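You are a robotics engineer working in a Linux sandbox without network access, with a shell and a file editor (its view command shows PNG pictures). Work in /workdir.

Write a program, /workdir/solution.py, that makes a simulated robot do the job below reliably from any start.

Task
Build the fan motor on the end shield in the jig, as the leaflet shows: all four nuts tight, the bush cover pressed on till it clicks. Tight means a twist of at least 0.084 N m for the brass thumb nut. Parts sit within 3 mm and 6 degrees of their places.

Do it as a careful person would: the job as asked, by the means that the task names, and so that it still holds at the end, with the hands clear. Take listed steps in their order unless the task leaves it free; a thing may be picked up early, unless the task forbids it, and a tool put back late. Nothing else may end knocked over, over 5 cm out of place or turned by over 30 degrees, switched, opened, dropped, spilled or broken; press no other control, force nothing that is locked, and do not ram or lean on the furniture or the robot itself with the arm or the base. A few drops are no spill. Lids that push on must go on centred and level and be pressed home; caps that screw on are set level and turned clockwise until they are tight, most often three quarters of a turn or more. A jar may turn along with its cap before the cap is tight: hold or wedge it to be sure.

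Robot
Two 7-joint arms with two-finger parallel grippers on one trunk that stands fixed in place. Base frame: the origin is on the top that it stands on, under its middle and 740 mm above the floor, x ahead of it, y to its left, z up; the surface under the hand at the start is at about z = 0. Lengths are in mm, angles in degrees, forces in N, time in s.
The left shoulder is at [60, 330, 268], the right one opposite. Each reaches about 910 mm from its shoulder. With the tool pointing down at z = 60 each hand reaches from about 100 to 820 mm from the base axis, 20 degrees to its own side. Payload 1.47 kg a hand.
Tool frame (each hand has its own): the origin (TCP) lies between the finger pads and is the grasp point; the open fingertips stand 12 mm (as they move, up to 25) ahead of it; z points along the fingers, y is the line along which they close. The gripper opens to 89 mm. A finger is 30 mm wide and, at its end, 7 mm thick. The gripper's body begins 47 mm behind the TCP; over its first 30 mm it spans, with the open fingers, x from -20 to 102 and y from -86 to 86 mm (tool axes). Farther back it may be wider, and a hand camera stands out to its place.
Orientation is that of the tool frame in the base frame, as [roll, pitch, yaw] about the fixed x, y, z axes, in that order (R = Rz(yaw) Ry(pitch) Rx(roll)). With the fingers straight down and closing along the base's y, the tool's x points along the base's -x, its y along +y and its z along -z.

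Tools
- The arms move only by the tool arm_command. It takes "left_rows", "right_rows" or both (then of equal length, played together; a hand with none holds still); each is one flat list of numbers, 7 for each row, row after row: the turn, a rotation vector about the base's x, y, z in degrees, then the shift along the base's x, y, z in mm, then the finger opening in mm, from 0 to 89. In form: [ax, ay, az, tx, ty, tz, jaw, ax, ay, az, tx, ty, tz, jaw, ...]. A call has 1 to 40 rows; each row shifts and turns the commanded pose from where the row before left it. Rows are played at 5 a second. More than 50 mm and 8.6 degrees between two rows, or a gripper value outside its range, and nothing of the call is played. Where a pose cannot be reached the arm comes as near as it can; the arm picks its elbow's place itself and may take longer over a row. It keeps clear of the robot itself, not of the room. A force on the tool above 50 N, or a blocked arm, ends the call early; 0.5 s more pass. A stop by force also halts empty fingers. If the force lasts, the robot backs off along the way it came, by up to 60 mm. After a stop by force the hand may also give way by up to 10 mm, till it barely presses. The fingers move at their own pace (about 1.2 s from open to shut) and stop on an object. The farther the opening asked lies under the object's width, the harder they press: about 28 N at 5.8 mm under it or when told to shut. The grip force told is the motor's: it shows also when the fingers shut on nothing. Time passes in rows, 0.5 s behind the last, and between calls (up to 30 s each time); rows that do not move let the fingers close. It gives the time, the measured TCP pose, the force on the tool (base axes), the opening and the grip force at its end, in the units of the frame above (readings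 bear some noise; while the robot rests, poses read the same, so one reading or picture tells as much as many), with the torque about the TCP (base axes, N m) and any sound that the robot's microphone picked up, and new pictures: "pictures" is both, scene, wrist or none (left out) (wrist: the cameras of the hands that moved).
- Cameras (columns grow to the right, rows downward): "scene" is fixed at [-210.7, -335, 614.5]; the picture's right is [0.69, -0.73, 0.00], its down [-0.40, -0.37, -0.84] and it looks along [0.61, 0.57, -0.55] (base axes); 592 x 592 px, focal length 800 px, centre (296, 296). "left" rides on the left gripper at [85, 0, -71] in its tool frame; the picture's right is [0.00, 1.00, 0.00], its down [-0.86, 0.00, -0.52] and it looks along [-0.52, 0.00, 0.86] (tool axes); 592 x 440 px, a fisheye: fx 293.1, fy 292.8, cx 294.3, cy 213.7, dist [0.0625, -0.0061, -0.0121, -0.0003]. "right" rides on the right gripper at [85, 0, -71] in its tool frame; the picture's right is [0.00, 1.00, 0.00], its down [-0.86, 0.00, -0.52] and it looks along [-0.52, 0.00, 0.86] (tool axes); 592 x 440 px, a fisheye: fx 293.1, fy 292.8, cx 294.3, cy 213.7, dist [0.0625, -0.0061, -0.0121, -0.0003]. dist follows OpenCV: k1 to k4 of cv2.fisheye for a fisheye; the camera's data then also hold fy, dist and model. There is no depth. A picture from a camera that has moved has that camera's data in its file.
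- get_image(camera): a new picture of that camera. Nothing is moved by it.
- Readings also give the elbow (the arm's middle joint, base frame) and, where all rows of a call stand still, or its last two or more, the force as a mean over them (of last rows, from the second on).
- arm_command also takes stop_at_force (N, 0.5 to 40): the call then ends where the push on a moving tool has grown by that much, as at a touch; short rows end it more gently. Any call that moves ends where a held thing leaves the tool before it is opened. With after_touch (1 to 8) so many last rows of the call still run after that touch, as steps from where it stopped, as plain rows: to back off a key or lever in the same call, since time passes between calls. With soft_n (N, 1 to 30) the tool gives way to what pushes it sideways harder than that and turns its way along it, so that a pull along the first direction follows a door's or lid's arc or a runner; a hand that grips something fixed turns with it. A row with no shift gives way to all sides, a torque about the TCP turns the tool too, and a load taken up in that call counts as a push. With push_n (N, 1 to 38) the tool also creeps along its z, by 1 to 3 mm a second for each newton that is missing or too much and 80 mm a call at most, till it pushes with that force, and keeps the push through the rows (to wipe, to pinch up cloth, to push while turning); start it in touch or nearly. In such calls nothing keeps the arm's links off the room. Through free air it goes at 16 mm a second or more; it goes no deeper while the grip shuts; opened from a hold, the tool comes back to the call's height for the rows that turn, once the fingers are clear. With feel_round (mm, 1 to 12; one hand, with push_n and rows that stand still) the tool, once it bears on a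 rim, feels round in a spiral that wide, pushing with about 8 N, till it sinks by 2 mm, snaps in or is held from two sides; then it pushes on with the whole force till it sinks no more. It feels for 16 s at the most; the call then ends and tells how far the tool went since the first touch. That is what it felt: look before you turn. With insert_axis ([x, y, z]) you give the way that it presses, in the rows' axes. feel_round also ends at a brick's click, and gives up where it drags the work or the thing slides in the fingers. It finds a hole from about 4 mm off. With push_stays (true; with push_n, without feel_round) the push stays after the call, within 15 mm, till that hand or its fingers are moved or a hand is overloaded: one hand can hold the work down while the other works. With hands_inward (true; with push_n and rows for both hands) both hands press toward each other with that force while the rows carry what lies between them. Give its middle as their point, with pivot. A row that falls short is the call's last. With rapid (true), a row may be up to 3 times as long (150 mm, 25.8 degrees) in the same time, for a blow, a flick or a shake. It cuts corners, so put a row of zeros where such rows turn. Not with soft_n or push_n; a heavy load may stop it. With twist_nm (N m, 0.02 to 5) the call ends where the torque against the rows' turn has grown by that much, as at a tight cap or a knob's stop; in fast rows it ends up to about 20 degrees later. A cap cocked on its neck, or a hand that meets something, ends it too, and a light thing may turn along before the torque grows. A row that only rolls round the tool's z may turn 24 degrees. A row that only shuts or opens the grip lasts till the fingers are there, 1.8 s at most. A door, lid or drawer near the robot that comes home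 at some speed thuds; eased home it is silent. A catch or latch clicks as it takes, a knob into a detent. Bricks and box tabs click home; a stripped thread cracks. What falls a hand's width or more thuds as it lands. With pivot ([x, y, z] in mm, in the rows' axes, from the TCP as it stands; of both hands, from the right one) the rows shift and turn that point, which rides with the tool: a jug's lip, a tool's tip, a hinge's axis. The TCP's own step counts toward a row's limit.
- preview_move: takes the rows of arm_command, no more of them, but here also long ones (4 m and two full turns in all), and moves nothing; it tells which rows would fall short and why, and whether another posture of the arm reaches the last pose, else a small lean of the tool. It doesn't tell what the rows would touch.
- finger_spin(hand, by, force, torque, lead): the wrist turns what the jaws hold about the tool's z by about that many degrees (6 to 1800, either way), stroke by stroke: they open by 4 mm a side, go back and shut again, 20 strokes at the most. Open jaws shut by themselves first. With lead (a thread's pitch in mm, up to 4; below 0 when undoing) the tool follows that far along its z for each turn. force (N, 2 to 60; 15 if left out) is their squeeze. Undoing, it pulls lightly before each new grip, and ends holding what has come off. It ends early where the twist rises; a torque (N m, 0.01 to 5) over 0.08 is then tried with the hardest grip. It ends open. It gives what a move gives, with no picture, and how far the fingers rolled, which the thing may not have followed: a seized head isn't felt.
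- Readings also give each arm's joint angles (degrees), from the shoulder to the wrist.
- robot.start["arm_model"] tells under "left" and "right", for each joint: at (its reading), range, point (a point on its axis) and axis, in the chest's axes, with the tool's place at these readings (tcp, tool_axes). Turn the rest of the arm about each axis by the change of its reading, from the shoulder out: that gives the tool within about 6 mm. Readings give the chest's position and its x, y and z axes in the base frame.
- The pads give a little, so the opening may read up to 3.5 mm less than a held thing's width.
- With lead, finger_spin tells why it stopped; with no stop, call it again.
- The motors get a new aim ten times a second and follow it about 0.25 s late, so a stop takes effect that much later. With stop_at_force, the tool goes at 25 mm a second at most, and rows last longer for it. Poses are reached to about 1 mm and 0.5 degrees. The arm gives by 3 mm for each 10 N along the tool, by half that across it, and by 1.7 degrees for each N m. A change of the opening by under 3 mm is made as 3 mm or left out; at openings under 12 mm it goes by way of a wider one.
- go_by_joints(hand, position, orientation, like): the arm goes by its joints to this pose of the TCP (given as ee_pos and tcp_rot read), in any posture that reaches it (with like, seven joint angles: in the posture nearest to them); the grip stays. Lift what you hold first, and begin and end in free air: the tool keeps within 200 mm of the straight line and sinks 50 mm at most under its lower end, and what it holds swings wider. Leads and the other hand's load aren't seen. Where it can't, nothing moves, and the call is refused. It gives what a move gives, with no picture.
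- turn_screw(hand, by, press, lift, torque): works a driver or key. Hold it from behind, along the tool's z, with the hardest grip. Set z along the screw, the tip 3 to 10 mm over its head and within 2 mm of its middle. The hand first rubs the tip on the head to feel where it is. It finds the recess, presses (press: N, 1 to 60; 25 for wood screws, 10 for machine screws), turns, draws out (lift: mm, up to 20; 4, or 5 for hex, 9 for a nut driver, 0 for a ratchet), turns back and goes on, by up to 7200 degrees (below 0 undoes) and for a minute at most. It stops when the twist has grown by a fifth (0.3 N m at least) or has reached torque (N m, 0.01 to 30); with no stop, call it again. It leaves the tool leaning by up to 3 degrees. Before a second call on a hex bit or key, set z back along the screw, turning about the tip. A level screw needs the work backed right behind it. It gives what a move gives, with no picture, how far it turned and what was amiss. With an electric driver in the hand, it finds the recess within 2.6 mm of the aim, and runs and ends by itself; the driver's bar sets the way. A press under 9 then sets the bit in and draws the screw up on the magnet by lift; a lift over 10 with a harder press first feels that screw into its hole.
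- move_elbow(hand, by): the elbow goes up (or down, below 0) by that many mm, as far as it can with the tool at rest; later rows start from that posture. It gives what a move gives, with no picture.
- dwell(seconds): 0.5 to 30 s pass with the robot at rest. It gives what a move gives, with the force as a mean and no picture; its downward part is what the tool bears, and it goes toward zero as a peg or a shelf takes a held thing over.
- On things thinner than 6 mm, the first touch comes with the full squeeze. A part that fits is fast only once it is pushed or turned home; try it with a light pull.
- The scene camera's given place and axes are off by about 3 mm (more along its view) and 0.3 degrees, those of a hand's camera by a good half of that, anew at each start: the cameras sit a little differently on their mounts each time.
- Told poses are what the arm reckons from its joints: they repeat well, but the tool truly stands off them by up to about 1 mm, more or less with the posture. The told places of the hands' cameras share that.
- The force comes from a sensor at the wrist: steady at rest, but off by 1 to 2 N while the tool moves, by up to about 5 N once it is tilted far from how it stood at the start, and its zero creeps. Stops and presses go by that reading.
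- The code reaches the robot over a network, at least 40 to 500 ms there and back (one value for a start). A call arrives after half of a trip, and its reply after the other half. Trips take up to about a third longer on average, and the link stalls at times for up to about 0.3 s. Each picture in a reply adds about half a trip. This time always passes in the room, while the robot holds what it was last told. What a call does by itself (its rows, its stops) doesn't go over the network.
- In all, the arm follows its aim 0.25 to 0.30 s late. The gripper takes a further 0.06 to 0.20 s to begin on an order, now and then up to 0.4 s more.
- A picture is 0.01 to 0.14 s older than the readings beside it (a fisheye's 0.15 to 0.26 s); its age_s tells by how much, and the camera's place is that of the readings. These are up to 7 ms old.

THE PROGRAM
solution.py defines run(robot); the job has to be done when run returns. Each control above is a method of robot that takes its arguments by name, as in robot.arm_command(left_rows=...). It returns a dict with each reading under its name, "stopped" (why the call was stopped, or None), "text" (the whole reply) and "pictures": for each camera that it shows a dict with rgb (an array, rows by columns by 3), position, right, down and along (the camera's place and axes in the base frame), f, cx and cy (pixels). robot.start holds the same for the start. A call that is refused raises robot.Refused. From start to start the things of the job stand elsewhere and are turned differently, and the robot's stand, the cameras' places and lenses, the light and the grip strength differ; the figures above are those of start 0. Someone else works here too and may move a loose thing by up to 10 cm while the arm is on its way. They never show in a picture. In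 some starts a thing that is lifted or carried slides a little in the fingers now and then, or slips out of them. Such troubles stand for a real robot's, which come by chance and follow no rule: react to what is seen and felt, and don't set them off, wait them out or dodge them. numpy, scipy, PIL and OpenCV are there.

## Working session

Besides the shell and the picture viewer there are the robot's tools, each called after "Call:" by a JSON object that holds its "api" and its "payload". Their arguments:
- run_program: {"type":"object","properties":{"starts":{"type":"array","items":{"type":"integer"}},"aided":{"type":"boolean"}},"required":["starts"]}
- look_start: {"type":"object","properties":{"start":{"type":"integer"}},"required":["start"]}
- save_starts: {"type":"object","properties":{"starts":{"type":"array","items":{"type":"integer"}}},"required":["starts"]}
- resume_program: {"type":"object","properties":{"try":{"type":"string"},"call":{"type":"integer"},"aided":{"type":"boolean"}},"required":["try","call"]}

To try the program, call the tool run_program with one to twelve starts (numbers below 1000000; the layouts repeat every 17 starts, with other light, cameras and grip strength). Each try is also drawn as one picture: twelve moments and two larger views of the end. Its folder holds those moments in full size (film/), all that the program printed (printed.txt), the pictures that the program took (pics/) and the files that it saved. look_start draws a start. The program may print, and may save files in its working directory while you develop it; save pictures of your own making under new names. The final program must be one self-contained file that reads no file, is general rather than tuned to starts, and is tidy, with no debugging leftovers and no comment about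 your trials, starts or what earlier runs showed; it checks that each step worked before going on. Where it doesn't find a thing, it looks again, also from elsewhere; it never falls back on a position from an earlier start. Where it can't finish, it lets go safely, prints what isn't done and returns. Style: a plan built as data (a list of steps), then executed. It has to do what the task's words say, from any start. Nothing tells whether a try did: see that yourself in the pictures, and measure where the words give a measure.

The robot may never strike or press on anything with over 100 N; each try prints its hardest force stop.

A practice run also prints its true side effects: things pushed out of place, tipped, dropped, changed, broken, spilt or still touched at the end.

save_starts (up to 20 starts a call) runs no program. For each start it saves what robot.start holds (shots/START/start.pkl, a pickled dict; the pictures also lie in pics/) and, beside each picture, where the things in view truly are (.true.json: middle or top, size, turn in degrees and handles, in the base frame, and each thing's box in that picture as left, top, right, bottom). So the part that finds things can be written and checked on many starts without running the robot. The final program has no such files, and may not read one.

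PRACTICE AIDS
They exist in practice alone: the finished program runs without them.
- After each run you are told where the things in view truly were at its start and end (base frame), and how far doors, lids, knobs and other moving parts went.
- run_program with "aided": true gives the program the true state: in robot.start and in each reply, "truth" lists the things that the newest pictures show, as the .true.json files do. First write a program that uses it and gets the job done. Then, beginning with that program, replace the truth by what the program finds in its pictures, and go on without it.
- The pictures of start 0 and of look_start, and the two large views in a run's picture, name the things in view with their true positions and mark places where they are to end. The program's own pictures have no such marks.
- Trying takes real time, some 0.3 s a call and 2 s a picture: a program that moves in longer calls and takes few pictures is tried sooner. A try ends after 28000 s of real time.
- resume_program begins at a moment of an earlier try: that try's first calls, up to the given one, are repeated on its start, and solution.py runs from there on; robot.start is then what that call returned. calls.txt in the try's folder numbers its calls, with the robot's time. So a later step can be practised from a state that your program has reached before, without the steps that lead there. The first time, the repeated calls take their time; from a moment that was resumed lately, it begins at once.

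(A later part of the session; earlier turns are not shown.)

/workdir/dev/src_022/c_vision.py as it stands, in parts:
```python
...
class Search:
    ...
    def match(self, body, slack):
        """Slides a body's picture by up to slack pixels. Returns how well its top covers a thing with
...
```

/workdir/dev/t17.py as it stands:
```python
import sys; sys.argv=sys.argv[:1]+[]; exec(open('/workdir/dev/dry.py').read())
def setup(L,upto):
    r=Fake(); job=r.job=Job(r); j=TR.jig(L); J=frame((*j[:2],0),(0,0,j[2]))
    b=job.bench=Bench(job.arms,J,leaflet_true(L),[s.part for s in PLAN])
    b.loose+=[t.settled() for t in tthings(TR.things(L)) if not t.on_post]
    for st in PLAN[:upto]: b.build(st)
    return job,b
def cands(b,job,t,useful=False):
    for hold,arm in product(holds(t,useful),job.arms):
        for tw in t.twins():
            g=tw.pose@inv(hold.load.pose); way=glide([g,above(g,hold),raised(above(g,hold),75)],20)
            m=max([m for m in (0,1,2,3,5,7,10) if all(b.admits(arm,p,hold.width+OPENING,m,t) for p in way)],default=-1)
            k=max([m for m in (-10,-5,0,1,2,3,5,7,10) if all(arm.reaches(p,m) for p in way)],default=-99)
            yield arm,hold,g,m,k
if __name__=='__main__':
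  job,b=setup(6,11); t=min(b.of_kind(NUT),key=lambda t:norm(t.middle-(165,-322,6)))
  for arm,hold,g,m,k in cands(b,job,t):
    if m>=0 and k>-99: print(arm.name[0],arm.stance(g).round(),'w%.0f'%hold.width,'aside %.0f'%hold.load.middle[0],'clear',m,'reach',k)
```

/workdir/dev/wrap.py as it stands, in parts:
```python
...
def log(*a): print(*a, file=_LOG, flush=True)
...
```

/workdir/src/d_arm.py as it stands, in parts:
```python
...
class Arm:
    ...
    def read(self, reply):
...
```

```bash
cd /workdir; sed -n 127,232p runs/023_start105/log.txt | cut -c1-260; cat dev/t24.py dev/dry.py
```

```text
STEP 1 bush call 153 t 214 real 337
  . 155 217s r go_by_joints [458.2 -57.5 206.5] F [ 0.1  0.1 -0.3] w 20.8 0.0 e-1/1
  . 156 219s r go_by_joints [ 430.4 -315.4  272.9] F [-0.1  0.1  0.1] w 20.8 0.0 e-0/-1
  . 157 220s r go_by_joints [ 284.6 -459.8  339.8] F [ 0.   0.2 -0.8] w 20.8 0.0 e-1/-4
  . 160 222s l 1r j27 [189.9 555.  340.1] F [ 0.3 -0.2 -0.1] w 27.6 0.1 e-1/7
  . 162 224s l go_by_joints [262.3 364.3 229.7] F [ 0.3 -0.1 -0.2] w 27.6 0.2 e-0/1
  . 163 225s l go_by_joints [174.5 232.4 119.7] F [ 0.4  0.  -0.1] w 27.6 0.2 e1/-4
  . 164 226s l 2r j27 [175.  231.6  70. ] F [0.3 0.1 0. ] w 27.6 0.0 e15/-46
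  . 165 228s l 2r j27 picture=wrist [174.8 231.8  69.9] F [ 0.3  0.1 -0.1] w 27.6 0.0 e15/-46
 INSPECT bush@[174.9 232.3   6.4] ax[0.0, 0.0, 1.0] yaw0 -> bush@[174.4 232.    6.4] ax[0.0, 0.0, 1.0] yaw-0 score 0.73 TRUE [175.0, 231.0, 7.0] yaw -97.0 tilt 0 z [0.0, 13.0]
  . 166 preview l ["left hand would fall short: row 27, 28, 29, 30, 31, 32, 33, 34, 35, 36 (row 27: the arm would meet the robot's body; short by 3.0 mm and 0.0 degrees; another posture of the arm reaches the last pose)"]
  . 167 preview l ["left hand would fall short: row 2, 3, 4, 5, 6, 7, 8, 9, 10, 11, 12 (row 2: the arm would meet the robot's body; short by 4.0 mm and 8.0 degrees; another posture of the arm reaches the last pose)"]
  . 168 preview l ["left hand would fall short: row 2, 3, 4, 5, 6, 7, 8, 9, 10, 11, 12, 14, 15, 16, 17, 18, 19, 20, 21, 22, 23, 24 (row 2: the arm would meet the robot's body; short by 7.0 mm and 7.0 degrees; no clear posture reaches the last pose fr"]
 TROUBLE fit the bush is out of reach
STEP 1 bush call 168 t 228 real 354
  . 170 232s l 2r j27 [174.5 231.5 118.7] F [ 0.3 -0.1 -0.2] w 27.6 0.2 e13/-54
  . 171 234s l go_by_joints [262.8 364.9 229.8] F [ 0.3  0.1 -0.1] w 27.6 0.0 e-0/2
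  . 172 236s l go_by_joints [189.8 555.4 340.1] F [ 0.4 -0.3 -0.2] w 27.6 0.0 e-1/7
  . 173 preview r ['right hand would fall short: row 12, 13, 14, 15, 16, 17, 18, 19, 20, 21, 22, 23, 24, 25, 26, 27, 28, 29, 30, 31, 32, 33, 34, 35, 36 (row 12: the arm would meet the other arm; short by 37.0 mm and 1.0 degrees; no clear posture reac']
  . 174 preview r ['right hand would fall short: row 12, 13, 14, 15, 16, 17, 18, 19, 20, 21, 22, 23, 24, 25, 26, 27, 28, 29, 30, 31, 32, 33, 34, 35, 36 (row 12: the arm would meet the other arm; short by 42.0 mm and 1.0 degrees; no clear posture reac']
  . 175 preview r ['right hand would fall short: row 12, 13, 14, 15, 16, 17, 18, 19, 20, 21, 22, 23, 24, 25, 26, 27, 28, 29, 30, 31, 32, 33, 34, 35, 36 (row 12: the arm would meet the other arm; short by 50.0 mm and 0.0 degrees; no clear posture reac']
  . 176 preview r ['right hand would fall short: row 12, 13, 14, 15, 16, 17, 18, 19, 20, 21, 22, 23, 24, 25, 26, 27, 28, 29, 30, 31, 32, 33, 34, 35, 36 (row 12: the arm would meet the other arm; short by 58.0 mm and 11.0 degrees; no clear posture rea']
  . 177 preview r ['right hand would fall short: row 12, 13, 14, 15, 16, 17, 18, 19, 20, 21, 22, 23, 24, 25, 26, 27, 28, 29, 30, 31, 32, 33, 34, 35, 36 (row 12: the arm would meet the other arm; short by 38.0 mm and 1.0 degrees; no clear posture reac']
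  . 178 preview r ['right hand would fall short: row 12, 13, 14, 15, 16, 17, 18, 19, 20, 21, 22, 23, 24, 25, 26, 27, 28, 29, 30, 31, 32, 33, 34, 35, 36 (row 12: the arm would meet the other arm; short by 62.0 mm and 11.0 degrees; no clear posture rea']
  . 179 preview r ['right hand would fall short: row 12, 13, 14, 15, 16, 17, 18, 19, 20, 21, 22, 23, 24, 25, 26, 27, 28, 29, 30, 31, 32, 33, 34, 35, 36 (row 12: the arm would meet the other arm; short by 42.0 mm and 2.0 degrees; no clear posture reac']
  . 180 preview r ['right hand would fall short: row 12, 13, 14, 15, 16, 17, 18, 19, 20, 21, 22, 23, 24, 25, 26, 27, 28, 29, 30, 31, 32, 33, 34, 35, 36 (row 12: the arm would meet the other arm; short by 47.0 mm and 1.0 degrees; no clear posture reac']
  . 181 preview r ['right hand would fall short: row 12, 13, 14, 15, 16, 17, 18, 19, 20, 21, 22, 23, 24, 25, 26, 27, 28, 29, 30, 31, 32, 33, 34, 35, 36 (row 12: the arm would meet the other arm; short by 67.0 mm and 12.0 degrees; no clear posture rea']
  . 182 preview r ['right hand would fall short: row 12, 13, 14, 15, 16, 17, 18, 19, 20, 21, 22, 23, 24, 25, 26, 27, 28, 29, 30, 31, 32, 33, 34, 35, 36 (row 12: the arm would meet the other arm; short by 45.0 mm and 9.0 degrees; no clear posture reac']
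  . 183 preview r ['right hand would fall short: row 12, 13, 14, 15, 16, 17, 18, 19, 20, 21, 22, 23, 24, 25, 26, 27, 28, 29, 30, 31, 32, 33, 34, 35, 36 (row 12: the arm would meet the other arm; short by 50.0 mm and 3.0 degrees; no clear posture reac']
  . 184 preview r ['right hand would fall short: row 12, 13, 14, 15, 16, 17, 18, 19, 20, 21, 22, 23, 24, 25, 26, 27, 28, 29, 30, 31, 32, 33, 34, 35, 36 (row 12: the arm would meet the other arm; short by 45.0 mm and 3.0 degrees; no clear posture reac']
  . 185 preview r ['right hand would fall short: row 12, 13, 14, 15, 16, 17, 18, 19, 20, 21, 22, 23, 24, 25, 26, 27, 28, 29, 30, 31, 32, 33, 34, 35, 36 (row 12: the arm would meet the other arm; short by 23.0 mm and 1.0 degrees; no clear posture reac']
  . 186 preview r ['right hand would fall short: row 12, 13, 14, 15, 16, 17, 18, 19, 20, 21, 22, 23, 24, 25, 26, 27, 28, 29, 30, 31, 32, 33, 34, 35, 36 (row 12: the arm would meet the other arm; short by 35.0 mm and 2.0 degrees; no clear posture reac']
  . 187 preview r ['right hand would fall short: row 12, 13, 14, 15, 16, 17, 18, 19, 20, 21, 22, 23, 24, 25, 26, 27, 28, 29, 30, 31, 32, 33, 34, 35, 36 (row 12: the arm would meet the other arm; short by 31.0 mm and 2.0 degrees; no clear posture reac']
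  . 188 preview r ['right hand would fall short: row 12, 13, 14, 15, 16, 17, 18, 19, 20, 21, 22, 23, 24, 25, 26, 27, 28, 29, 30, 31, 32, 33, 34, 35, 36 (row 12: the arm would meet the other arm; short by 65.0 mm and 13.0 degrees; no clear posture rea']
  . 189 preview r ['right hand would fall short: row 12, 13, 14, 15, 16, 17, 18, 19, 20, 21, 22, 23, 24, 25, 26, 27, 28, 29, 30, 31, 32, 33, 34, 35, 36 (row 12: the arm would meet the other arm; short by 59.0 mm and 12.0 degrees; no clear posture rea']
  . 190 preview r ['right hand would fall short: row 12, 13, 14, 15, 16, 17, 18, 19, 20, 21, 22, 23, 24, 25, 26, 27, 28, 29, 30, 31, 32, 33, 34, 35, 36 (row 12: the arm would meet the other arm; short by 68.0 mm and 14.0 degrees; no clear posture rea']
  . 191 preview r ['right hand would fall short: row 12, 13, 14, 15, 16, 17, 18, 19, 20, 21, 22, 23, 24, 25, 26, 27, 28, 29, 30, 31, 32, 33, 34, 35, 36 (row 12: the arm would meet the other arm; short by 62.0 mm and 13.0 degrees; no clear posture rea']
  . 192 preview r ['right hand would fall short: row 12, 13, 14, 15, 16, 17, 18, 19, 20, 21, 22, 23, 24, 25, 26, 27, 28, 29, 30, 31, 32, 33, 34, 35, 36 (row 12: the arm would meet the other arm; short by 80.0 mm and 14.0 degrees; another posture of t']
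  . 193 preview r ['right hand would fall short: row 12, 13, 14, 15, 16, 17, 18, 19 (row 12: the arm would meet the other arm; short by 68.0 mm and 12.0 degrees; another posture of the arm reaches the last pose)']
  . 194 preview r ['right hand would fall short: row 12, 13, 14, 15, 16, 17, 18 (row 12: the arm would meet the other arm; short by 62.0 mm and 11.0 degrees; another posture of the arm reaches the last pose)']
  . 195 preview r ['right hand would fall short: row 12, 13, 14, 15, 16, 17, 18, 19, 20, 21, 22, 23 (row 12: the arm would meet the other arm; short by 74.0 mm and 14.0 degrees; another posture of the arm reaches the last pose)']
  . 196 preview r ['right hand would fall short: row 12, 13, 14, 15, 16, 17, 18, 19, 20, 21, 22, 23, 24, 25, 26, 27, 28, 29, 30, 31, 32, 33, 34, 35, 36 (row 12: the arm would meet the other arm; short by 25.0 mm and 5.0 degrees; no clear posture reac']
  . 197 preview r ['right hand would fall short: row 12, 13, 14, 15, 16, 17, 18, 19, 20, 21, 22, 23, 24, 25, 26, 27, 28, 29, 30, 31, 32, 33, 34, 35, 36 (row 12: the arm would meet the other arm; short by 66.0 mm and 4.0 degrees; no clear posture reac']
  . 198 preview r ['right hand would fall short: row 12, 13, 14, 15, 16, 17, 18, 19, 20, 21, 22, 23, 24, 25, 26, 27, 28, 29, 30, 31, 32, 33, 34, 35, 36 (row 12: the arm would meet the other arm; short by 66.0 mm and 2.0 degrees; no clear posture reac']
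  . 199 preview r ['right hand would fall short: row 12, 13, 14, 15, 16, 17, 18, 19, 20, 21, 22, 23, 24, 25, 26, 27, 28, 29, 30, 31, 32, 33, 34, 35, 36 (row 12: the arm would meet the other arm; short by 56.0 mm and 3.0 degrees; no clear posture reac']
  . 200 preview r ['right hand would fall short: row 12, 13, 14, 15, 16, 17, 18, 19, 20, 21, 22, 23, 24, 25, 26, 27, 28, 29, 30, 31, 32, 33, 34, 35, 36 (row 12: the arm would meet the other arm; short by 67.0 mm and 4.0 degrees; no clear posture reac']
  . 201 preview r ['right hand would fall short: row 12, 13, 14, 15, 16, 17, 18, 19, 20, 21, 22, 23, 24, 25, 26, 27, 28, 29, 30, 31, 32, 33, 34, 35, 36 (row 12: the arm would meet the other arm; short by 93.0 mm and 19.0 degrees; no clear posture rea']
  . 202 preview r ['right hand would fall short: row 12, 13, 14, 15, 16, 17, 18, 19, 20, 21, 22, 23, 24, 25, 26, 27, 28, 29, 30, 31, 32, 33, 34, 35, 36 (row 12: the arm would meet the other arm; short by 73.0 mm and 16.0 degrees; no clear posture rea']
  . 203 preview r ['right hand would fall short: row 12, 13, 14, 15, 16, 17, 18, 19, 20, 21, 22, 23, 24, 25, 26, 27, 28, 29, 30, 31, 32, 33, 34, 35, 36 (row 12: the arm would meet the other arm; short by 98.0 mm and 20.0 degrees; no clear posture rea']
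  . 204 preview r ['right hand would fall short: row 12, 13, 14, 15, 16, 17, 18, 19, 20, 21, 22, 23, 24, 25, 26, 27, 28, 29, 30, 31, 32, 33, 34, 35, 36 (row 12: the arm would meet the other arm; short by 75.0 mm and 17.0 degrees; no clear posture rea']
  . 205 preview r ['right hand would fall short: row 12, 13, 14, 15, 16, 17, 18, 19, 20, 21, 22, 23, 24, 25, 26, 27, 28, 29, 30, 31 (row 12: the arm would meet the other arm; short by 54.0 mm and 10.0 degrees; another posture of the arm reaches the l']
  . 206 preview r ['right hand would fall short: row 12, 13, 14, 15, 16, 17, 18, 19, 20, 21, 22, 23, 24, 25 (row 12: the arm would meet the other arm; short by 49.0 mm and 9.0 degrees; another posture of the arm reaches the last pose)']
  . 207 preview r ['right hand would fall short: row 12, 13, 14, 15, 16, 17, 18, 19, 20, 21, 22, 23, 24, 25, 26, 27, 28, 29, 30, 31, 32, 33, 34, 35, 36 (row 12: the arm would meet the other arm; short by 74.0 mm and 4.0 degrees; no clear posture reac']
  . 208 preview r ['right hand would fall short: row 12, 13, 14, 15, 16, 17, 18, 19, 20, 21, 22, 23, 24, 25, 26, 27, 28, 29, 30, 31, 32, 33, 34, 35, 36 (row 12: the arm would meet the other arm; short by 92.0 mm and 4.0 degrees; no clear posture reac']
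  . 209 preview r ['right hand would fall short: row 12, 13, 14, 15, 16, 17, 18, 19, 20, 21, 22, 23, 24, 25, 26, 27, 28, 29, 30, 31, 32, 33, 34, 35, 36 (row 12: the arm would meet the other arm; short by 46.0 mm and 3.0 degrees; no clear posture reac']
  . 210 preview r ['right hand would fall short: row 12, 13, 14, 15, 16, 17, 18, 19, 20, 21, 22, 23, 24, 25, 26, 27, 28, 29, 30, 31, 32, 33, 34, 35, 36 (row 12: the arm would meet the other arm; short by 74.0 mm and 4.0 degrees; no clear posture reac']
  . 214 254s l go_by_joints [320.7 489.5 249. ] F [ 0.2  0.1 -0.3] w 27.6 0.1 e0/-1
  . 215 255s l go_by_joints [410.1 347.8 158.2] F [ 0.3  0.  -0.2] w 27.6 0.0 e0/-0
  . 216 257s l go_by_joints [417.3 158.5  67.3] F [ 0.3  0.1 -0.1] w 27.6 0.0 e6/2
  . 217 258s l 2r j27 picture=wrist [417.6 158.6  67.6] F [0.4 0.2 0. ] w 27.6 0.1 e6/1
 INSPECT bush@[417.7 158.8   6.4] ax[0.0, 0.0, 1.0] yaw-0 -> bush@[417.1 159.3   6.4] ax[0.0, 0.0, 1.0] yaw0 score 0.93 TRUE [418.0, 159.0, 7.0] yaw -42.0 tilt 0 z [0.0, 13.0]
 TAKE l use bush@[417.1 159.3   6.4] ax[0.0, 0.0, 1.0] yaw0 [-26. 396.  31. -34.   0.] > [-31. 224.  56.  31.   0.]
  . 221 262s l 10r j27 stop_at=5 [416.6 158.2  31.7] F [0.2 0.  0. ] w 27.6 0.1 e6/6
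  . 222 263s l 1r j0 [416.6 158.2  31.8] F [0.2 0.  0.2] w 15.6 27.6 e6/5
  . 223 264s l 3r j0 [416.6 158.2  31.8] F [0.3 0.  0. ] w 15.6 28.1 e6/5
  . 224 266s l 5r j0 [417.1 158.5  68.9] F [0.3 0.1 0. ] w 15.6 28.5 e7/2
  . 226 267s l 2r j0 [416.  158.  143.6] F [ 0.5  0.2 -0.3] w 15.6 27.8 e7/-4
  . 227 268s l go_by_joints [321.9 179.8 144.2] F [ 0.4  0.5 -0.3] w 15.6 27.4 e-0/1
  . 228 270s l go_by_joints [233.4 213.4 146.3] F [ 0.5 -0.2 -0.2] w 15.6 27.6 e0/-1
  . 229 271s l 2r j0 picture=wrist [233.6 213.3 146.3] F [ 0.2 -0.1 -0.3] w 15.6 28.2 e0/-2
   fit bush share 0.59 [0.  0.1 0.5] turn 0.0
 LOAD shift [0. 0. 0.] lean -0.0 bush@[233.  213.4 120.9] ax[-0.0, -0.0, 1.0] yaw-90 TRUE [234.0, 213.0, 121.0] yaw 17.0 tilt 0 z [115.0, 128.0]
   fit 19 share 0.77 [-1.4  1.1  0. ] turn 0.1
  . 230 272s l 1r j0 [250.4 213.7 146.2] F [ 0.3  0.1 -0.3] w 0.0 17.9 e-1/3 stopped in row 1 (left hand): the held thing left the tool; the commanded pose is now the measured one
 TROUBLE fit the bush has slipped
STEP 1 bush call 230 t 272 real 438
  . 232 276s l go_by_joints [294.  389.3 242.9] F [ 0.1  0.5 -0.2] w 0.0 22.6 e-0/1
  . 233 277s l go_by_joints [189.7 555.2 339.8] F [ 0.2  0.1 -0.1] w 0.0 22.7 e-1/6
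  . 234 preview r ['right hand would fall short: row 12, 13, 14, 15, 16, 17, 18, 19, 20, 21, 22, 23, 24, 25, 26, 27, 28, 29, 30, 31, 32, 33, 34, 35, 36 (row 12: the arm would meet the other arm; short by 41.0 mm and 8.0 degrees; no clear posture reac']
  . 235 preview r ['right hand would fall short: row 12, 13, 14, 15, 16, 17, 18, 19, 20, 21, 22, 23, 24, 25, 26, 27, 28, 29, 30, 31, 32, 33, 34, 35, 36 (row 12: the arm would meet the other arm; short by 54.0 mm and 0.0 degrees; no clear posture reac']
  . 236 preview r ['right hand would fall short: row 12, 13, 14, 15, 16, 17, 18, 19, 20, 21, 22, 23, 24, 25, 26, 27, 28, 29, 30, 31, 32, 33, 34, 35, 36 (row 12: the arm would meet the other arm; short by 54.0 mm and 0.0 degrees; no clear posture reac']
  . 237 preview r ['right hand would fall short: row 12, 13, 14, 15, 16, 17, 18, 19, 20, 21, 22, 23, 24, 25, 26, 27, 28, 29, 30, 31, 32, 33, 34, 35, 36 (row 12: the arm would meet the other arm; short by 46.0 mm and 10.0 degrees; no clear posture rea']
  . 238 preview r ['right hand would fall short: row 12, 13, 14, 15, 16, 17, 18, 19, 20, 21, 22, 23, 24, 25, 26, 27, 28, 29, 30, 31, 32, 33, 34, 35, 36 (row 12: the arm would meet the other arm; short by 44.0 mm and 1.0 degrees; no clear posture reac']
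  . 239 preview r ['right hand would fall short: row 12, 13, 14, 15, 16, 17, 18, 19, 20, 21, 22, 23, 24, 25, 26, 27, 28, 29, 30, 31, 32, 33, 34, 35, 36 (row 12: the arm would meet the other arm; short by 50.0 mm and 1.0 degrees; no clear posture reac']
  . 240 preview r ['right hand would fall short: row 12, 13, 14, 15, 16, 17, 18, 19, 20, 21, 22, 23, 24, 25, 26, 27, 28, 29, 30, 31, 32, 33, 34, 35, 36 (row 12: the arm would meet the other arm; short by 28.0 mm and 0.0 degrees; another posture of th']
  . 241 preview r ['right hand would fall short: row 12, 13, 14, 15, 16, 17, 18, 19, 20, 21, 22, 23, 24, 25, 26, 27, 28, 29, 30, 31, 32, 33, 34, 35, 36 (row 12: the arm would meet the other arm; short by 21.0 mm and 4.0 degrees; no clear posture reac']
  . 242 preview r ['right hand would fall short: row 12, 13, 14, 15, 16, 17, 18, 19, 20, 21, 22, 23, 24, 25, 26, 27, 28, 29, 30, 31, 32, 33, 34, 35, 36 (row 12: the arm would meet the other arm; short by 33.0 mm and 7.0 degrees; no clear posture reac']
  . 243 preview r ['right hand would fall short: row 12, 13, 14, 15, 16, 17, 18, 19, 20, 21, 22, 23, 24, 25, 26, 27, 28, 29, 30, 31, 32, 33, 34, 35, 36 (row 12: the arm would meet the other arm; short by 71.0 mm and 3.0 degrees; no clear posture reac']
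  . 244 preview r ['right hand would fall short: row 12, 13, 14, 15, 16, 17, 18, 19, 20, 21, 22, 23, 24, 25, 26, 27, 28, 29, 30, 31, 32, 33, 34, 35, 36 (row 12: the arm would meet the other arm; short by 95.0 mm and 4.0 degrees; no clear posture reac']
 TROUBLE fit the bush is out of reach
STEP 1 bush call 244 t 277 real 463
  . 245 preview r ['right hand would fall short: row 12, 13, 14, 15, 16, 17, 18, 19, 20, 21, 22, 23, 24, 25, 26, 27, 28, 29, 30, 31, 32, 33, 34, 35, 36 (row 12: the arm would meet the other arm; short by 59.0 mm and 0.0 degrees; no clear posture reac']
  . 246 preview r ['right hand would fall short: row 12, 13, 14, 15, 16, 17, 18, 19, 20, 21, 22, 23, 24, 25, 26, 27, 28, 29, 30, 31, 32, 33, 34, 35, 36 (row 12: the arm would meet the other arm; short by 59.0 mm and 0.0 degrees; no clear posture reac']
 TROUBLE fit the bush is out of reach
STEP 1 bush call 246 t 277 real 472
  . 247 preview r ['right hand would fall short: row 12, 13, 14, 15, 16, 17, 18, 19, 20, 21, 22, 23, 24, 25, 26, 27, 28, 29, 30, 31, 32, 33, 34, 35, 36 (row 12: the arm would meet the other arm; short by 59.0 mm and 0.0 degrees; no clear posture reac']
 TROUBLE fit the bush is out of reach
STEP 1 bush call 247 t 277 real 480
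 TROUBLE fit the bush is out of reach
STEP 1 bush call 247 t 277 real 485
 TROUBLE fit the bush is out of reach
STEP 1 bush call 247 t 277 real 490
 TROUBLE fit the bush is out of reach
Traceback (most recent call last):
  File "solution.py", line 1650, in run
    try: _run(_Proxy(robot))
import sys; A=sys.argv[1:]; exec(open('/workdir/dev/t17.py').read().split("if __name__")[0])
def from_run(d,step):
    st=[m for m in meta(d) if m['kind']=='step' and m['state']['step']==step][-1]['state']
    r=Fake(); job=r.job=Job(r); b=job.bench=bench_of(st); b.arms=job.arms
    for a,h in zip(job.arms,st['homes']): a.home=h; r.P[a.name]=h; a.read(r.reply())
    return job,b
if __name__=='__main__':
  job,b=from_run('/workdir/runs/020_start98',12); t=b.of_kind(BUSH)[0]; print(t.middle,[(x.part.name,x.middle.round()) for x in b.loose])
  for useful in (True,False):
   for arm,hold,g,m,k in cands(b,job,t,useful):
    if m>=0 and k>-99 and (arm.name=='right' or m>=2 and k>=2): print(arm.name[0],useful,arm.stance(g).round(),'w%.0f'%hold.width,'aside %.0f'%hold.load.middle[0],'clear',m,'reach',k)
import sys; exec(open('/workdir/dev/T.py').read())
import kin; _m=pickle.load(open('/workdir/shots/0/start.pkl','rb'))['arm_model']; KIN={h:kin.Kin(_m[h]) for h in ('left','right')}
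class Fake:
    Refused=OSError
    def __init__(s):
        s.P={'left':hand_pose((321,260,340),-15),'right':hand_pose((321,-260,340),15)}; s.w={'left':88,'right':88}; s.n=0; s.start=s.reply()
    def reply(s):
        o={'stopped':None,'text':''}
        for h,T in s.P.items():
            o[h+'_ee_pos']=T[:3,3]; o[h+'_tcp_rot']=Rotation.from_matrix(T[:3,:3]).as_euler('xyz',degrees=True); o[h+'_width']=s.w[h]; o[h+'_joint angles']=[0]*7; o[h+'_finger_force']=5; o[h+'_contact_force']=[0,0,0]; o[h+'_elbow']=np.array([60,330 if h=='left' else -330,500])
        return o
    def arm_command(s,left_rows=None,right_rows=None,**k):
        h='left' if left_rows else 'right'; R=np.reshape(left_rows or right_rows,(-1,7)); assert len(R)<=40
        for r in R:
            assert norm(r[:3])<8.6 and norm(r[3:6])<50
            T=s.P[h].copy(); T[:3,:3]=frame(turn=r[:3])[:3,:3]@T[:3,:3]; T[:3,3]+=r[3:6]; s.P[h]=T; s.n+=1
        s.w[h]=max(R[-1,6],s.held); return s.reply()
    held=0; hops=0; worst=(0,); lim=np.zeros(7); j6=(180,0); gap=(99,)
    def go_by_joints(s,hand,position,orientation,like):
        T=frame(position,Rotation.from_euler('xyz',orientation,degrees=True).as_rotvec(degrees=True)); arm=s.job.arms[hand=='right']
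        q0,q1=np.array(arm.posture(s.P[hand])),np.array(like); K=KIN[hand]; M=K.fk(q1)[0]
        if stride(M,T)>8: print('IK off',round(stride(M,T)),arm.stance(T).round(),q1.round())
        a,b=arm.stance(s.P[hand].copy()),arm.stance(T); A0=K.fk(q0)[0]
        for u in (.25,.5,.75):
            Q=K.fk(q0+(q1-q0)*u)[0]; N=arm.pose_at(*(a+(b-a)*u)); d=max(norm(apply(Q,p)-apply(N,p)) for p in [(0,0,25),(110,0,-80)])
            s.worst=max(s.worst,(round(d),a.round().tolist(),b.round().tolist()))
            for m in (0,3,6):
                if not s.job.bench.admits(arm,Q,arm.width,m) or arm.hold and not s.job.bench.is_clear([arm.hold.load.moved(Q)],m): s.gap=min(s.gap,(m,a.round().tolist(),b.round().tolist())); break
        s.lim=np.maximum(s.lim,abs(q1)); s.j6=min(s.j6[0],q1[5]),max(s.j6[1],q1[5]); s.hops+=1; s.P[hand]=T; return s.reply()
    def preview_move(s,**k): return {'text':'ok'}
def dry(L):
    r=Fake(); job=r.job=Job(r); j=TR.jig(L); J=frame((*j[:2],0),(0,0,j[2]))
    b=job.bench=Bench(job.arms,J,leaflet_true(L),[s.part for s in PLAN])
    b.loose+=[t for t in tthings(TR.things(L)) if not t.on_post]
    b.loose=[t.settled() if not t.on_post else t for t in b.loose]
    if b.missing(): print('missing',[p.name for p in b.missing()])
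    for a in job.arms:
        a.home=next(p for p in [a.pose_at(az*a.side,260,340) for az in range(60,-46,-15)] if b.admits(a,p,88,40)); job.park(a)
    out=[f'L{L} homes %d %d'%tuple(a.stance(a.home)[0] for a in job.arms)]
    Arm.look=lambda s:None; b.inspect=lambda v,t:t; job.check_load=lambda a:None
    global hollowness
    hollowness=lambda v,n: FLIP and n.lying
    take=job.take
    def tk(t,m):
        r.held=m.hold.width; ok=take(t,m); g=m.arm.stance(m.grasp); e=m.arm.stance(m.release)
        if ok and (V or not(m.hold.useful and (t.upright or t.part is NUT))): out.append(f"{t.part.name[:5]} {m.arm.name[0]} {'use' if m.hold.useful else 'SHIFT'} {g.round().astype(int).tolist()}>{e.round().astype(int).tolist()}")
        return ok
    job.take=tk
    t0=time.process_time()
    for st in PLAN:
        try:
            if not any(t.part is st.part for t in b.loose): raise Trouble('none')
            m=job.fetch(st); a=m.arm
            job.travel(a,b.lookout(m.release,a.hold)); a.follow([raised(m.release,a.pose[2,3]-m.release[2,3]),m.release]); a.let_go(st.slack); b.build(st); job.withdraw(a)
        except Trouble as e:
            out.append(f'!! {st.part.name}: {e}'); b.build(st)
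            for a in job.arms: a.hold=None; r.P[a.name]=a.home; a.read(r.reply())
    print(('\n   ' if V else ' | ').join(out),'| cpu %.0f rows %d hops %d'%(time.process_time()-t0,r.n,r.hops),*(['\n     dev',r.worst,'gap',r.gap,'lim',r.lim.round(),np.round(r.j6)] if os.environ.get('K') else []),flush=True)
V=int(os.environ.get('V',0)); FLIP=bool(int(os.environ.get('FLIP',0)))
for L in map(int,sys.argv[1:]): dry(L)
```

```bash
cd /workdir; cat > dev/slips.py <<'EOF'
import glob,re,numpy as np
n=0
for f in sorted(glob.glob('/workdir/runs/*/log.txt')):
    L=open(f).read().split('\n'); jig=None; steps=sum(l.startswith('STEP') for l in L)
    for i,l in enumerate(L):
        m=re.match(r'SURVEY jig \[\s*([-\d.]+)\s+([-\d.]+)',l)
        if m: jig=np.array([float(m[1]),float(m[2])])
        if 'TROUBLE' in l and ('slip' in l or 'left the tool' in l) and jig is not None:
            p=[x for x in L[max(0,i-4):i] if re.match(r'  \. \d+ \d+s',x)]
            if not p: continue
            m=re.search(r'\[\s*([-\d.]+)\s+([-\d.]+)\s+([-\d.]+)\s*\] F',p[-1]); P=np.array(list(map(float,m.groups())))
            t=float(re.match(r'  \. \d+ (\d+)s',p[-1])[1])
            k=max(j for j in range(i) if L[j].startswith(' TAKE')) if any(x.startswith(' TAKE') for x in L[:i]) else None
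            tt=[float(re.match(r'  \. \d+ (\d+)s',x)[1]) for x in L[k:i] if re.match(r'  \. \d+ \d+s',x)] if k else [0]*4
            print(f.split('/')[3],l[12:50].ljust(40),'d %.0f z %.0f'%(np.linalg.norm(P[:2]-jig),P[2]),'dt %.0f'%(t-tt[min(2,len(tt)-1)]), p[-1].split()[4])
EOF
python3 dev/slips.py; ls runs | wc -l
```

```text
023_start105  the bush has slipped                    d 0 z 146 dt 8 1r
023_start86  the left arm was stopped: stopped (le   d 349 z 136 dt 5 go_by_joints
023_start96  the rotor has slipped                   d 143 z 143 dt 2 7r
98
```

```bash
cd /workdir; cat src/c_vision.py
```

```text
# ---------------------------------------------------------------- pictures

TRIALS = np.random.default_rng(0).normal(size=(3000, 6)) * np.linspace(0, 1.3, 3000)[:, None] ** 0.5


def sample(image, pixels, blend=cv2.INTER_LINEAR):
    pixels = np.atleast_2d(pixels).astype(np.float32)
    grid = pixels.reshape(len(pixels), -1, 2)
    values = cv2.remap(image, grid, None, blend, borderMode=cv2.BORDER_REPLICATE)
    return values.reshape(pixels.shape[:-1] + image.shape[2:])


def tone(rgb):
    """Brightness, redness and blueness, all as logarithms."""
    logs = np.log(np.maximum(rgb, 0) + 6)
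    return np.stack([logs.mean(-1), logs[..., 0] - logs[..., 1], logs[..., 2] - logs[..., 1]], -1)


class View:
    """A hand camera's picture, and where it was taken from."""

    def __init__(self, picture, tool, width, mount):
        self.rgb = cv2.GaussianBlur(picture["rgb"].astype(np.float32), (0, 0), 0.7)
        self.focal = np.array([picture["f"], picture["fy"]])
        self.middle = np.array([picture["cx"], picture["cy"]])
        self.lens = np.polynomial.Polynomial([0, 1, *np.c_[np.zeros(4), picture["dist"]].ravel()])
        self.tool, self.width = tool, width
        self.pose = tool @ mount
        self.eye = self.pose[:3, 3]
        self.hand = Body(hand_shape(round(width)), tool)
        self.slopes = [cv2.Sobel(self.rgb, -1, *order, scale=1 / 8) for order in ((1, 0), (0, 1))]

    def project(self, points):
        local = apply(inv(self.pose), points)
        off_axis = np.minimum(np.arctan2(norm(local[..., :2], axis=-1), local[..., 2]), 1.3)
        return self.middle + self.focal * unit(local[..., :2]) * self.lens(off_axis)[..., None]

    def locate(self, pixels, height):
        """Where the rays of these pixels come down to that height."""
        flat = (pixels - self.middle) / self.focal
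        angles = np.linspace(0, 1.3, 200)
        off_axis = np.interp(norm(flat, axis=-1, keepdims=True), self.lens(angles), angles)
        ray = np.concatenate([unit(flat) * np.sin(off_axis), np.cos(off_axis)], -1) @ self.pose[:3, :3].T
        return self.eye + ray * (height - self.eye[2]) / np.minimum(ray[..., 2:], -0.05)

    def shows(self, points, blockers=(), margin=1.5):
        pixels = self.project(points)
        shown = (pixels > 3).all(-1) & (pixels < np.array(self.rgb.shape[1::-1]) - 4).all(-1)
        shown &= norm((pixels - self.middle) / self.focal, axis=-1) < 1.12
        for blocker in blockers:
            shown[shown] = ~blocker.hides(points[shown], self.eye, margin)
        return shown

    @cached_property
    def ground(self):
        """The point of the bench behind every other pixel."""
        rows, columns = np.mgrid[:self.rgb.shape[0]:2, :self.rgb.shape[1]:2]
        return self.locate(np.dstack([columns, rows]) + 0.5, 0)

    def open_ground(self, known):
        """Marks the pixels that show the bench, or something on it other than the known bodies."""
        shown = self.shows(self.ground, [self.hand, *known], 3) & (norm(self.ground - self.eye, axis=-1) < 750)
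        return cv2.resize(shown.astype(np.float32), self.rgb.shape[1::-1], interpolation=cv2.INTER_NEAREST)

    def mat_tone(self, ground):
        away = norm(self.ground - self.tool[:3, 3] * (1, 1, 0), axis=-1) + 1e4 * (ground[::2, ::2] == 0)
        return np.median(tone(self.rgb[::2, ::2][away <= max(250, np.percentile(away, 1))]), axis=0)

    def edges_near(self, pixels, normals, reach):
        """How strong an edge runs across each normal, in half pixels from -reach to reach."""
        spots = pixels[:, None] + np.arange(-reach, reach + 0.1, 0.5)[:, None] * normals[:, None]
        across, down = (sample(slope, spots, cv2.INTER_CUBIC) for slope in self.slopes)
        x, y = normals.T[..., None, None]
        return np.maximum(norm(across * x + down * y, axis=-1) - 0.5 * norm(down * x - across * y, axis=-1), 0)

    def fit(self, body, spread, blockers=(), axes=np.eye(4)):
        """Lays a body's edges on those of the picture. The spread tells how far it may be off along
        and about the axes. Returns the body where it is seen, and the share of its edges found."""
        about = axes.copy()
        about[:3, 3] = body.middle
        spread, state = np.array(spread, float), np.zeros(6)

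        def guess():
            return body.moved(about @ frame(*np.reshape(state * spread, (2, 3))) @ inv(about))

        for reach in (None, 2.5, 2, 1.5, 1.5):
            points, tangents = guess().outline(self.eye)
            shown = self.shows(points, blockers)
            if shown.sum() < 12:
                return body, 0
            points, tangents = points[shown], tangents[shown]
            pixels = self.project(points)
            normals = unit(self.project(points + 0.1 * tangents) - pixels)[:, ::-1] * (-1, 1)
            pull = np.stack([10 * ((self.project(points + 0.1 * axis) - pixels) * normals).sum(1)
                             for axis in about[:3, :3].T], 1)
            effect = np.c_[pull, np.radians(np.cross(apply(inv(about), points), pull))] * spread
            if reach is None:
                state = self.rough_fit(pixels, normals, effect)
                continue
            offset, trust = self.nearest_edges(pixels, normals, reach)
            step = np.zeros(6)
            for _ in range(6):
                miss = offset - effect @ step
                weight = 3 * trust / (1 + (miss / (0.35 * reach)) ** 2) ** 2
                step += np.linalg.solve(effect.T * weight @ effect + np.eye(6),
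                                        effect.T @ (weight * miss) - state - step)
            state = state + step
        gaps = norm(pixels[:, None] - pixels, axis=-1) * norm(body.middle - self.eye) / self.focal[0]
        crowding = np.exp(-(gaps / 0.9) ** 2).sum(1)
        return guess(), np.average(trust * (abs(offset - effect @ step) < 0.8), weights=1 / crowding)

    def rough_fit(self, pixels, normals, effect):
        reach = int(np.clip(3 * norm(effect, axis=1).max(), 3, 30))
        strength = self.edges_near(pixels, normals, reach)
        strength = (strength / (cv2.dilate(strength, np.ones((1, 9))) + 2)) ** 2
        places = np.clip(np.rint(2 * (TRIALS @ effect.T + reach)).astype(int), 0, 4 * reach)
        votes = strength[np.arange(len(pixels)), places].mean(1)
        return TRIALS[np.argmax(votes - 0.005 * (TRIALS ** 2 * effect.any(0)).sum(1))]

    def nearest_edges(self, pixels, normals, reach):
        strength = self.edges_near(pixels, normals, reach + 0.5)
        before, here, after = strength[:, :-2], strength[:, 1:-1], strength[:, 2:]
        offsets = np.arange(-reach, reach + 0.1, 0.5)
        peaks = here * (here >= before) * (here > after)
        best = np.arange(len(pixels)), np.argmax(peaks * np.exp(-(offsets / reach) ** 2), axis=1)
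        between = 0.25 * (before - after)[best] / np.minimum((before + after - 2 * here)[best], -1e-6)
        return offsets[best[1]] + np.clip(between, -0.25, 0.25), peaks[best] ** 2 / (peaks[best] ** 2 + 9)


class Search:
    """What a picture shows on the bench besides the known bodies."""

    def __init__(self, view, known):
        self.view = view
        self.ground = view.open_ground(known)
        self.mat = view.mat_tone(self.ground)
        bright, red, blue = np.moveaxis(tone(cv2.GaussianBlur(view.rgb, (0, 0), 0.6)) - self.mat, -1, 0)
        other = (np.hypot(red, blue) > 0.125) | (bright < -0.85) | (bright > 0.55)
        other = cv2.morphologyEx((other * self.ground).astype(np.uint8), cv2.MORPH_CLOSE, np.ones((2, 2)))
        outlines = cv2.findContours(other, cv2.RETR_EXTERNAL, cv2.CHAIN_APPROX_NONE)[0]
        self.things = cv2.drawContours(other, outlines, -1, 1, cv2.FILLED) * self.ground

    def blobs(self):
        """The middle and the half width, in pixels, of each thick spot."""
        depth = cv2.GaussianBlur(cv2.distanceTransform(self.things.astype(np.uint8), cv2.DIST_L2, 5), (0, 0), 1)
        while depth.max() > 1.6:
            row, column = np.unravel_index(depth.argmax(), depth.shape)
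            yield np.array([column, row]), depth[row, column]
            cv2.circle(depth, (int(column), int(row)), int(1.4 * depth[row, column] + 2), 0, cv2.FILLED)

    def match(self, body, slack):
        """Slides a body's picture by up to slack pixels. Returns how well its top covers a thing with
        nothing round it, the body at that place, and the tone that it covers. Sides are left out, as
        they mirror the mat."""
        solids = [apply(body.pose, wireframe((solid,))) for solid in body.shape]
        pixels = self.view.project(np.vstack(solids))
        corner = np.floor(pixels.min(0)).astype(int) - 6
        size = np.ceil(pixels.max(0)).astype(int) + 7 - corner
        top, whole = np.zeros((2, *size[::-1]), np.float32)
        for points in solids:
            pixels = np.rint(self.view.project(points) - corner).astype(np.int32)
            high = points[:, 2] >= points[:, 2].max() - min(0.55 * np.ptp(points[:, 2]), 9)
            cv2.fillConvexPoly(top, cv2.convexHull(pixels[high]), 1)
            cv2.fillConvexPoly(whole, cv2.convexHull(pixels), 1)
        halo = cv2.dilate(whole, np.ones((9, 9))) - cv2.dilate(whole, np.ones((3, 3)))

        def cut(image, start, extent):
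            return cv2.warpAffine(image, np.c_[np.eye(2), -start], tuple(map(int, extent)), flags=cv2.INTER_NEAREST)

        (covered, spilt), (seen, seen_round) = (
            [cv2.matchTemplate(cut(image, corner - slack, size + 2 * slack), mask, cv2.TM_CCORR) / mask.sum()
             for mask in (top, halo)] for image in (self.things, self.ground))
        scores = covered / np.maximum(seen, 0.3) ** 0.7 - spilt / np.maximum(seen_round, 0.3)
        shift = np.array(np.unravel_index(scores.argmax(), scores.shape)[::-1]) - slack
        weight = top * cut(self.things, corner + shift, size) + 1e-6
        colour = np.tensordot(weight, cut(self.view.rgb, corner + shift, size), 2) / weight.sum()
        middle = body.middle
        place = self.view.locate(self.view.project(middle) + shift, middle[2])
        return scores.max(), body.moved(frame(place - middle)), tone(colour) - self.mat

    def likeness(self, thing, slack):
        score, thing, colour = self.match(thing, slack)
        return score * tone_likeness(colour, thing.part), thing

    def sees(self, thing):
        """The share of a thing that this picture shows."""
        return sample(self.ground, self.view.project(thing.points)).mean()

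    def misses(self, thing):
        """Whether the picture shows that a thing is gone from its place."""
        if self.sees(thing) < 0.85:
            return False
        score, _, colour = self.match(thing, 6)
        return score < 0.15 or tone_likeness(colour, thing.part) < 0.07

    def guesses(self, parts, known):
        """For each blob that is no known thing and each part that it may be, where that part would be."""
        view = self.view
        for pixel, half_width in self.blobs():
            if any(thing.hides(view.locate(pixel, 0), view.eye, 3) for thing in known):
                continue
            patch = cv2.getRectSubPix(view.rgb, (int(1.5 * half_width) + 1,) * 2, pixel.astype(float))
            colour = tone(patch.mean((0, 1))) - self.mat
            size = half_width * norm(view.locate(pixel, 15) - view.eye) / view.focal[0]
            for part in parts:
                expected = np.sort(np.ptp(wireframe(part.shape[:1]), axis=0)[:2])[0] / 2
                if not 0.45 < size / expected < 2.2 or tone_likeness(colour, part) < 0.1:
                    continue
                for ways in part.resting():
                    tries = [self.likeness(self.placed(thing, pixel), 2 + int(half_width / 2)) for thing in ways]
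                    chosen = []
                    for score, thing in sorted(tries, key=itemgetter(0), reverse=True):
                        if score > 0.25 and all(turn_between(thing.pose, other) > 25 for other in chosen):
                            chosen.append(thing.pose)
                            yield view.fit(thing, (2.5, 2.5, 0, 0, 0, 5), [view.hand])
                        if len(chosen) == (5 if part is ROTOR else 1):
                            break

    def placed(self, body, pixel):
        """The body with the top of its first solid at that pixel."""
        points = apply(body.pose, wireframe(body.shape[:1]))
        top = np.append(points[:, :2].mean(0), points[:, 2].max())
        return body.moved(frame(self.view.locate(pixel, top[2]) - top))


def tone_likeness(colour, part):
    return 1 / (1 + norm((colour - part.tone) / (1.1, 0.2, 0.22)) ** 4)


def identify(searches, wanted, known=()):
    """The new things that agree best with all these pictures, for as many wanted parts as are seen."""
    ranked = []
    for search in searches:
        for thing, share in search.guesses(dict.fromkeys(wanted), known):
            witnesses = [other for other in searches if other is search or other.sees(thing) > 0.85]
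            score = np.average([other.likeness(thing, 3)[0] for other in witnesses],
                               weights=[norm(other.view.eye - thing.middle) ** -2 for other in witnesses])
            usual = thing.part is ROTOR or thing.upright != (thing.part is NUT)
            nearness = 1 - norm(search.view.eye - thing.middle) / 3000
            ranked.append((score * (0.25 + share) * nearness * (1 if usual else 0.8), thing))
    wanted, found = list(wanted), []
    for score, thing in sorted(ranked, key=itemgetter(0), reverse=True):
        clear = all(min(other.distance(thing.middle), thing.distance(other.middle)) > 3 for other in (*known, *found))
        if score > 0.3 and thing.part in wanted and clear:
            wanted.remove(thing.part)
            found.append(thing)
    return found


def find_jig(views):
    """The jig's pose: the motor's axis, with x toward the capacitor's pocket."""
    fits = [(0, None)]
    for view in views:
        search = Search(view, [Body(ROBOT, np.eye(4))])
        for pixel, half_width in search.blobs():
            if not 40 < half_width * norm(view.locate(pixel, 20) - view.eye) / view.focal[0] < 90:
                continue
            jigs = [Body(JIG[:1], frame(turn=(0, 0, yaw))) for yaw in range(0, 90, 6)]
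            score, jig, _ = max((search.match(search.placed(jig, pixel), 15) for jig in jigs), key=itemgetter(0))
            for yaw in range(0, 360, 90) if score > 0.5 else ():
                pose = jig.pose @ frame((10, 0, 0), (0, 0, yaw)) @ frame((-10, 0, 0))
                body, share = view.fit(Body(JIG + REAR_SHIELD, pose), (5, 5, 0, 0, 0, 3), [view.hand])
                fits.append((share * search.sees(body), body.pose))
    share, pose = max(fits, key=itemgetter(0))
    return pose if share > 0.4 else None


def find_leaflet(views, jig):
    """The pose of the middle of the leaflet's lower edge, where its pale sheet meets the mat."""
    sheet = [(0.5 * z, y, z) for z in (3, 8) for y in range(-203, 204, 29)]
    sheet += [(0.5 * z, y, z) for z in (5, 15, 25) for y in (-205, 205)]
    mat = [(-4, y, 0) for y in range(-203, 204, 29)] + [(x, y, 0) for x in (0, 5, 10) for y in (-218, 218)]
    maps = []
    for view in views:
        search = Search(view, [Body(ROBOT, np.eye(4)), Body(JIG + RACK + WALLS, jig)])
        bright, red, _ = np.moveaxis(tone(view.rgb) - search.mat, -1, 0)
        pale = np.clip(np.minimum(bright / 0.4, red / 0.15), 0, 1) * 2 - 1
        maps.append(np.dstack([pale * search.ground, search.ground]).astype(np.float32))
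    pose, score = jig, 0
    for grid in ((range(120, 290, 5), range(-200, 201, 40), range(-14, 15, 2)),
                 (range(-6, 7, 2), range(-80, 81, 4), range(-2, 3))):
        poses = [pose @ frame((x, y, 0), (0, 0, yaw)) for x, y, yaw in product(*grid)]
        points = np.array([apply(option, sheet + mat) for option in poses])
        votes = sum(sample(image, view.project(points)) for view, image in zip(views, maps))
        scores = (votes[..., 0] / (votes[..., 1] + 0.3) * np.repeat([1, -1], [len(sheet), len(mat)])).mean(1)
        pose, score = poses[scores.argmax()], scores.max()
    return pose if score > 0.4 else None


def find_tip(view, jig, sway, blockers):
    """The shift from the motor's axis to the shaft's tip, which may lean that far aside."""
    blockers = [*blockers, Body((Round(4, 0, 108),), jig)]
    shifts = [(x, y, 0) for x, y in product(1.2 * np.arange(-3, 4), repeat=2) if np.hypot(x, y) < sway]
    fits = [view.fit(Body(SHAFT_TIP, frame(shift) @ jig), (0.8, 0.8, 0, 0, 0, 0), blockers) for shift in shifts]
    tip, _ = max(fits, key=lambda fit: fit[1] - 0.01 * apart(fit[0].pose, jig))
    return frame((tip.pose - jig)[:3, 3])


def examine(view, thing, expected):
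    """Tries each way in which a thing may rest about there on a close picture, and favours the expected one.
    Returns the thing as it is seen, and how well."""
    def refined(guess, favour):
        for spread in (3, 1):
            guess, share = view.fit(guess, (spread, spread, 0, 0, 0, 2 * spread), [view.hand])
        return guess, favour * share * ((2 + shading(view, guess)) / 3 if thing.part is NUT and share else 1)

    pixel = view.project(thing.middle)
    others = [thing, *(way.moved(frame(view.locate(pixel, way.middle[2]) - way.middle))
                       for ways in thing.part.resting() for way in ways)]
    tries = [refined(expected, 1.1), *(refined(other, 1) for other in others if not expected.on_post)]
    return max(tries, key=itemgetter(1))


def shading(view, nut):
    """How well the bright spots on a nut are those that face up; its other faces mirror the dark mat."""
    pixels = view.project(nut.points)
    pixels = np.dstack(np.meshgrid(*np.linspace(pixels.min(0), pixels.max(0), 30).T)).reshape(-1, 2)
    rays = view.locate(pixels, 0) - view.eye
    enter, leave = nut.shape[0].crossing(apply(inv(nut.pose), view.eye), rays @ nut.pose[:3, :3], -0.5)
    points = (view.eye + rays * enter[:, None])[enter < leave]
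    upward = nut.distance(points + (0, 0, 0.05)) - nut.distance(points)
    return np.corrcoef(upward, tone(sample(view.rgb, pixels[enter < leave]))[:, 0])[0, 1]


def hollowness(view, nut):
    """How much darker than the rest of it the middle of the end is that is taken for a nut's top."""
    nut, _ = view.fit(nut, (0.7, 0.7, 0, 0, 0, 2), [view.hand])
    x, y = np.mgrid[-4.5:4.6:0.5, -4.5:4.6:0.5].reshape(2, -1)
    x, y = x[np.hypot(x, y) < 4.6], y[np.hypot(x, y) < 4.6]
    bright = tone(sample(view.rgb, view.project(apply(nut.pose, np.c_[x, y, 0 * x + nut.part.height]))))[:, 0]
    return np.median(bright) - np.percentile(bright[np.hypot(x, y) < 2.6], 15)
```

```bash
cd /workdir; grep -h "TROUBLE" runs/*/log.txt | sed 's/the \(capacitor\|bush\|felt ring\|stator\|rotor\|spacer\|washer\|front shield\|nut\|cover\|collar\)/the X/' | cut -c1-80 | sort | uniq -c | sort -rn | head -30; ls -d runs/*/log.txt | wc -l;  grep -l "^STEP 15" runs/*/log.txt | wc -l
```

```text
     61  TROUBLE fit the X is out of reach
     23  TROUBLE fit the X is not in the fingers
     13  TROUBLE fit the fingers did not close on the X
     12  TROUBLE fit the right arm has no clear way
      9 TROUBLE the fingers did not close on the X
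      8  TROUBLE fit the X is not to be seen
      7 TROUBLE the X is not clearly seen
      6 TROUBLE the X is out of reach
      3 TROUBLE the X is not in the fingers
      3  TROUBLE fit the right arm was stopped: stopped in row 3 (right hand): the arm w
      3  TROUBLE fit the right arm was stopped: stopped in row 2 (right hand): the arm w
      2  TROUBLE fit the left arm has no clear way
      2  TROUBLE fit the X has slipped
      2  TROUBLE fit the X does not go down into its seat
      1  TROUBLE survey the right hand has no room
      1  TROUBLE survey the right arm was stopped: stopped (right hand): the arm was blo
      1  TROUBLE survey the right arm has no clear way
      1  TROUBLE survey the bench is not in view
      1  TROUBLE fit the right arm was stopped: stopped in row 4 (right hand): the arm w
      1  TROUBLE fit the right arm was stopped: stopped in row 19 (right hand): the arm 
      1  TROUBLE fit the right arm was stopped: stopped in row 14 (right hand): the arm 
      1  TROUBLE fit the left arm was stopped: stopped in row 26 (left hand): the arm wa
      1  TROUBLE fit the left arm was stopped: stopped in row 20 (left hand): the arm wa
      1  TROUBLE fit the left arm was stopped: stopped (left hand): the held thing left 
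      1  TROUBLE fit the X is not on its stud
      1  TROUBLE fit the X is not clearly seen
      1  TROUBLE fit the X does not get tight
      1  TROUBLE fit the X does not come to stand
97
40
```

```bash
cd /workdir; sed -i "s/('slip' in l or 'left the tool' in l)/('slip' in l or 'not in the fingers' in l)/" dev/slips.py; python3 dev/slips.py
```

```text
015_start9  the nut is not in the fingers           d 120 z 129 dt 6 8r
016_start61  the rotor is not in the fingers         d 189 z 76 dt 6 9r
016_start61  the rotor is not in the fingers         d 184 z 162 dt 9 33r
016_start61  the nut is not in the fingers           d 206 z 63 dt 9 17r
016_start61  the nut is not in the fingers           d 232 z 59 dt 11 19r
016_start64  the nut is not in the fingers           d 25 z 211 dt 11 18r
017_start64  the nut is not in the fingers           d 188 z 67 dt 8 go_by_joints
017_start70  the nut is not in the fingers           d 246 z 60 dt 9 go_by_joints
020_start117  the nut is not in the fingers           d 123 z 64 dt 7 go_by_joints
020_start86  the nut is not in the fingers           d 135 z 154 dt 7 go_by_joints
020_start86  the nut is not in the fingers           d 420 z 60 dt 11 go_by_joints
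020_start86  the nut is not in the fingers           d 489 z 235 dt 14 go_by_joints
020_start96  the rotor is not in the fingers         d 144 z 143 dt 1 7r
020_start96  the washer is not in the fingers        d 251 z 115 dt 11 go_by_joints
020_start96  the washer is not in the fingers        d 222 z 99 dt 11 go_by_joints
020_start96  the washer is not in the fingers        d 3 z 171 dt 16 1r
020_start97  the nut is not in the fingers           d 156 z 82 dt 11 go_by_joints
020_start98  the nut is not in the fingers           d 225 z 64 dt 2 6r
020_start98  the nut is not in the fingers           d 127 z 160 dt 3 3r
021_start56 felt ring is not in the fingers          d 306 z 81 dt 3 5r
021_start56 felt ring is not in the fingers          d 306 z 80 dt 3 5r
021_start96 felt ring is not in the fingers          d 119 z 42 dt 1 5r
022_start205  the front shield is not in the finger   d 142 z 80 dt 4 6r
022_start206  the felt ring is not in the fingers     d 251 z 71 dt 2 5r
022_start208  the nut is not in the fingers           d 144 z 123 dt 6 2r
022_start214  the stator is not in the fingers        d 183 z 96 dt 2 8r
023_start105  the bush has slipped                    d 0 z 146 dt 8 1r
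023_start96  the rotor has slipped                   d 143 z 143 dt 2 7r
```

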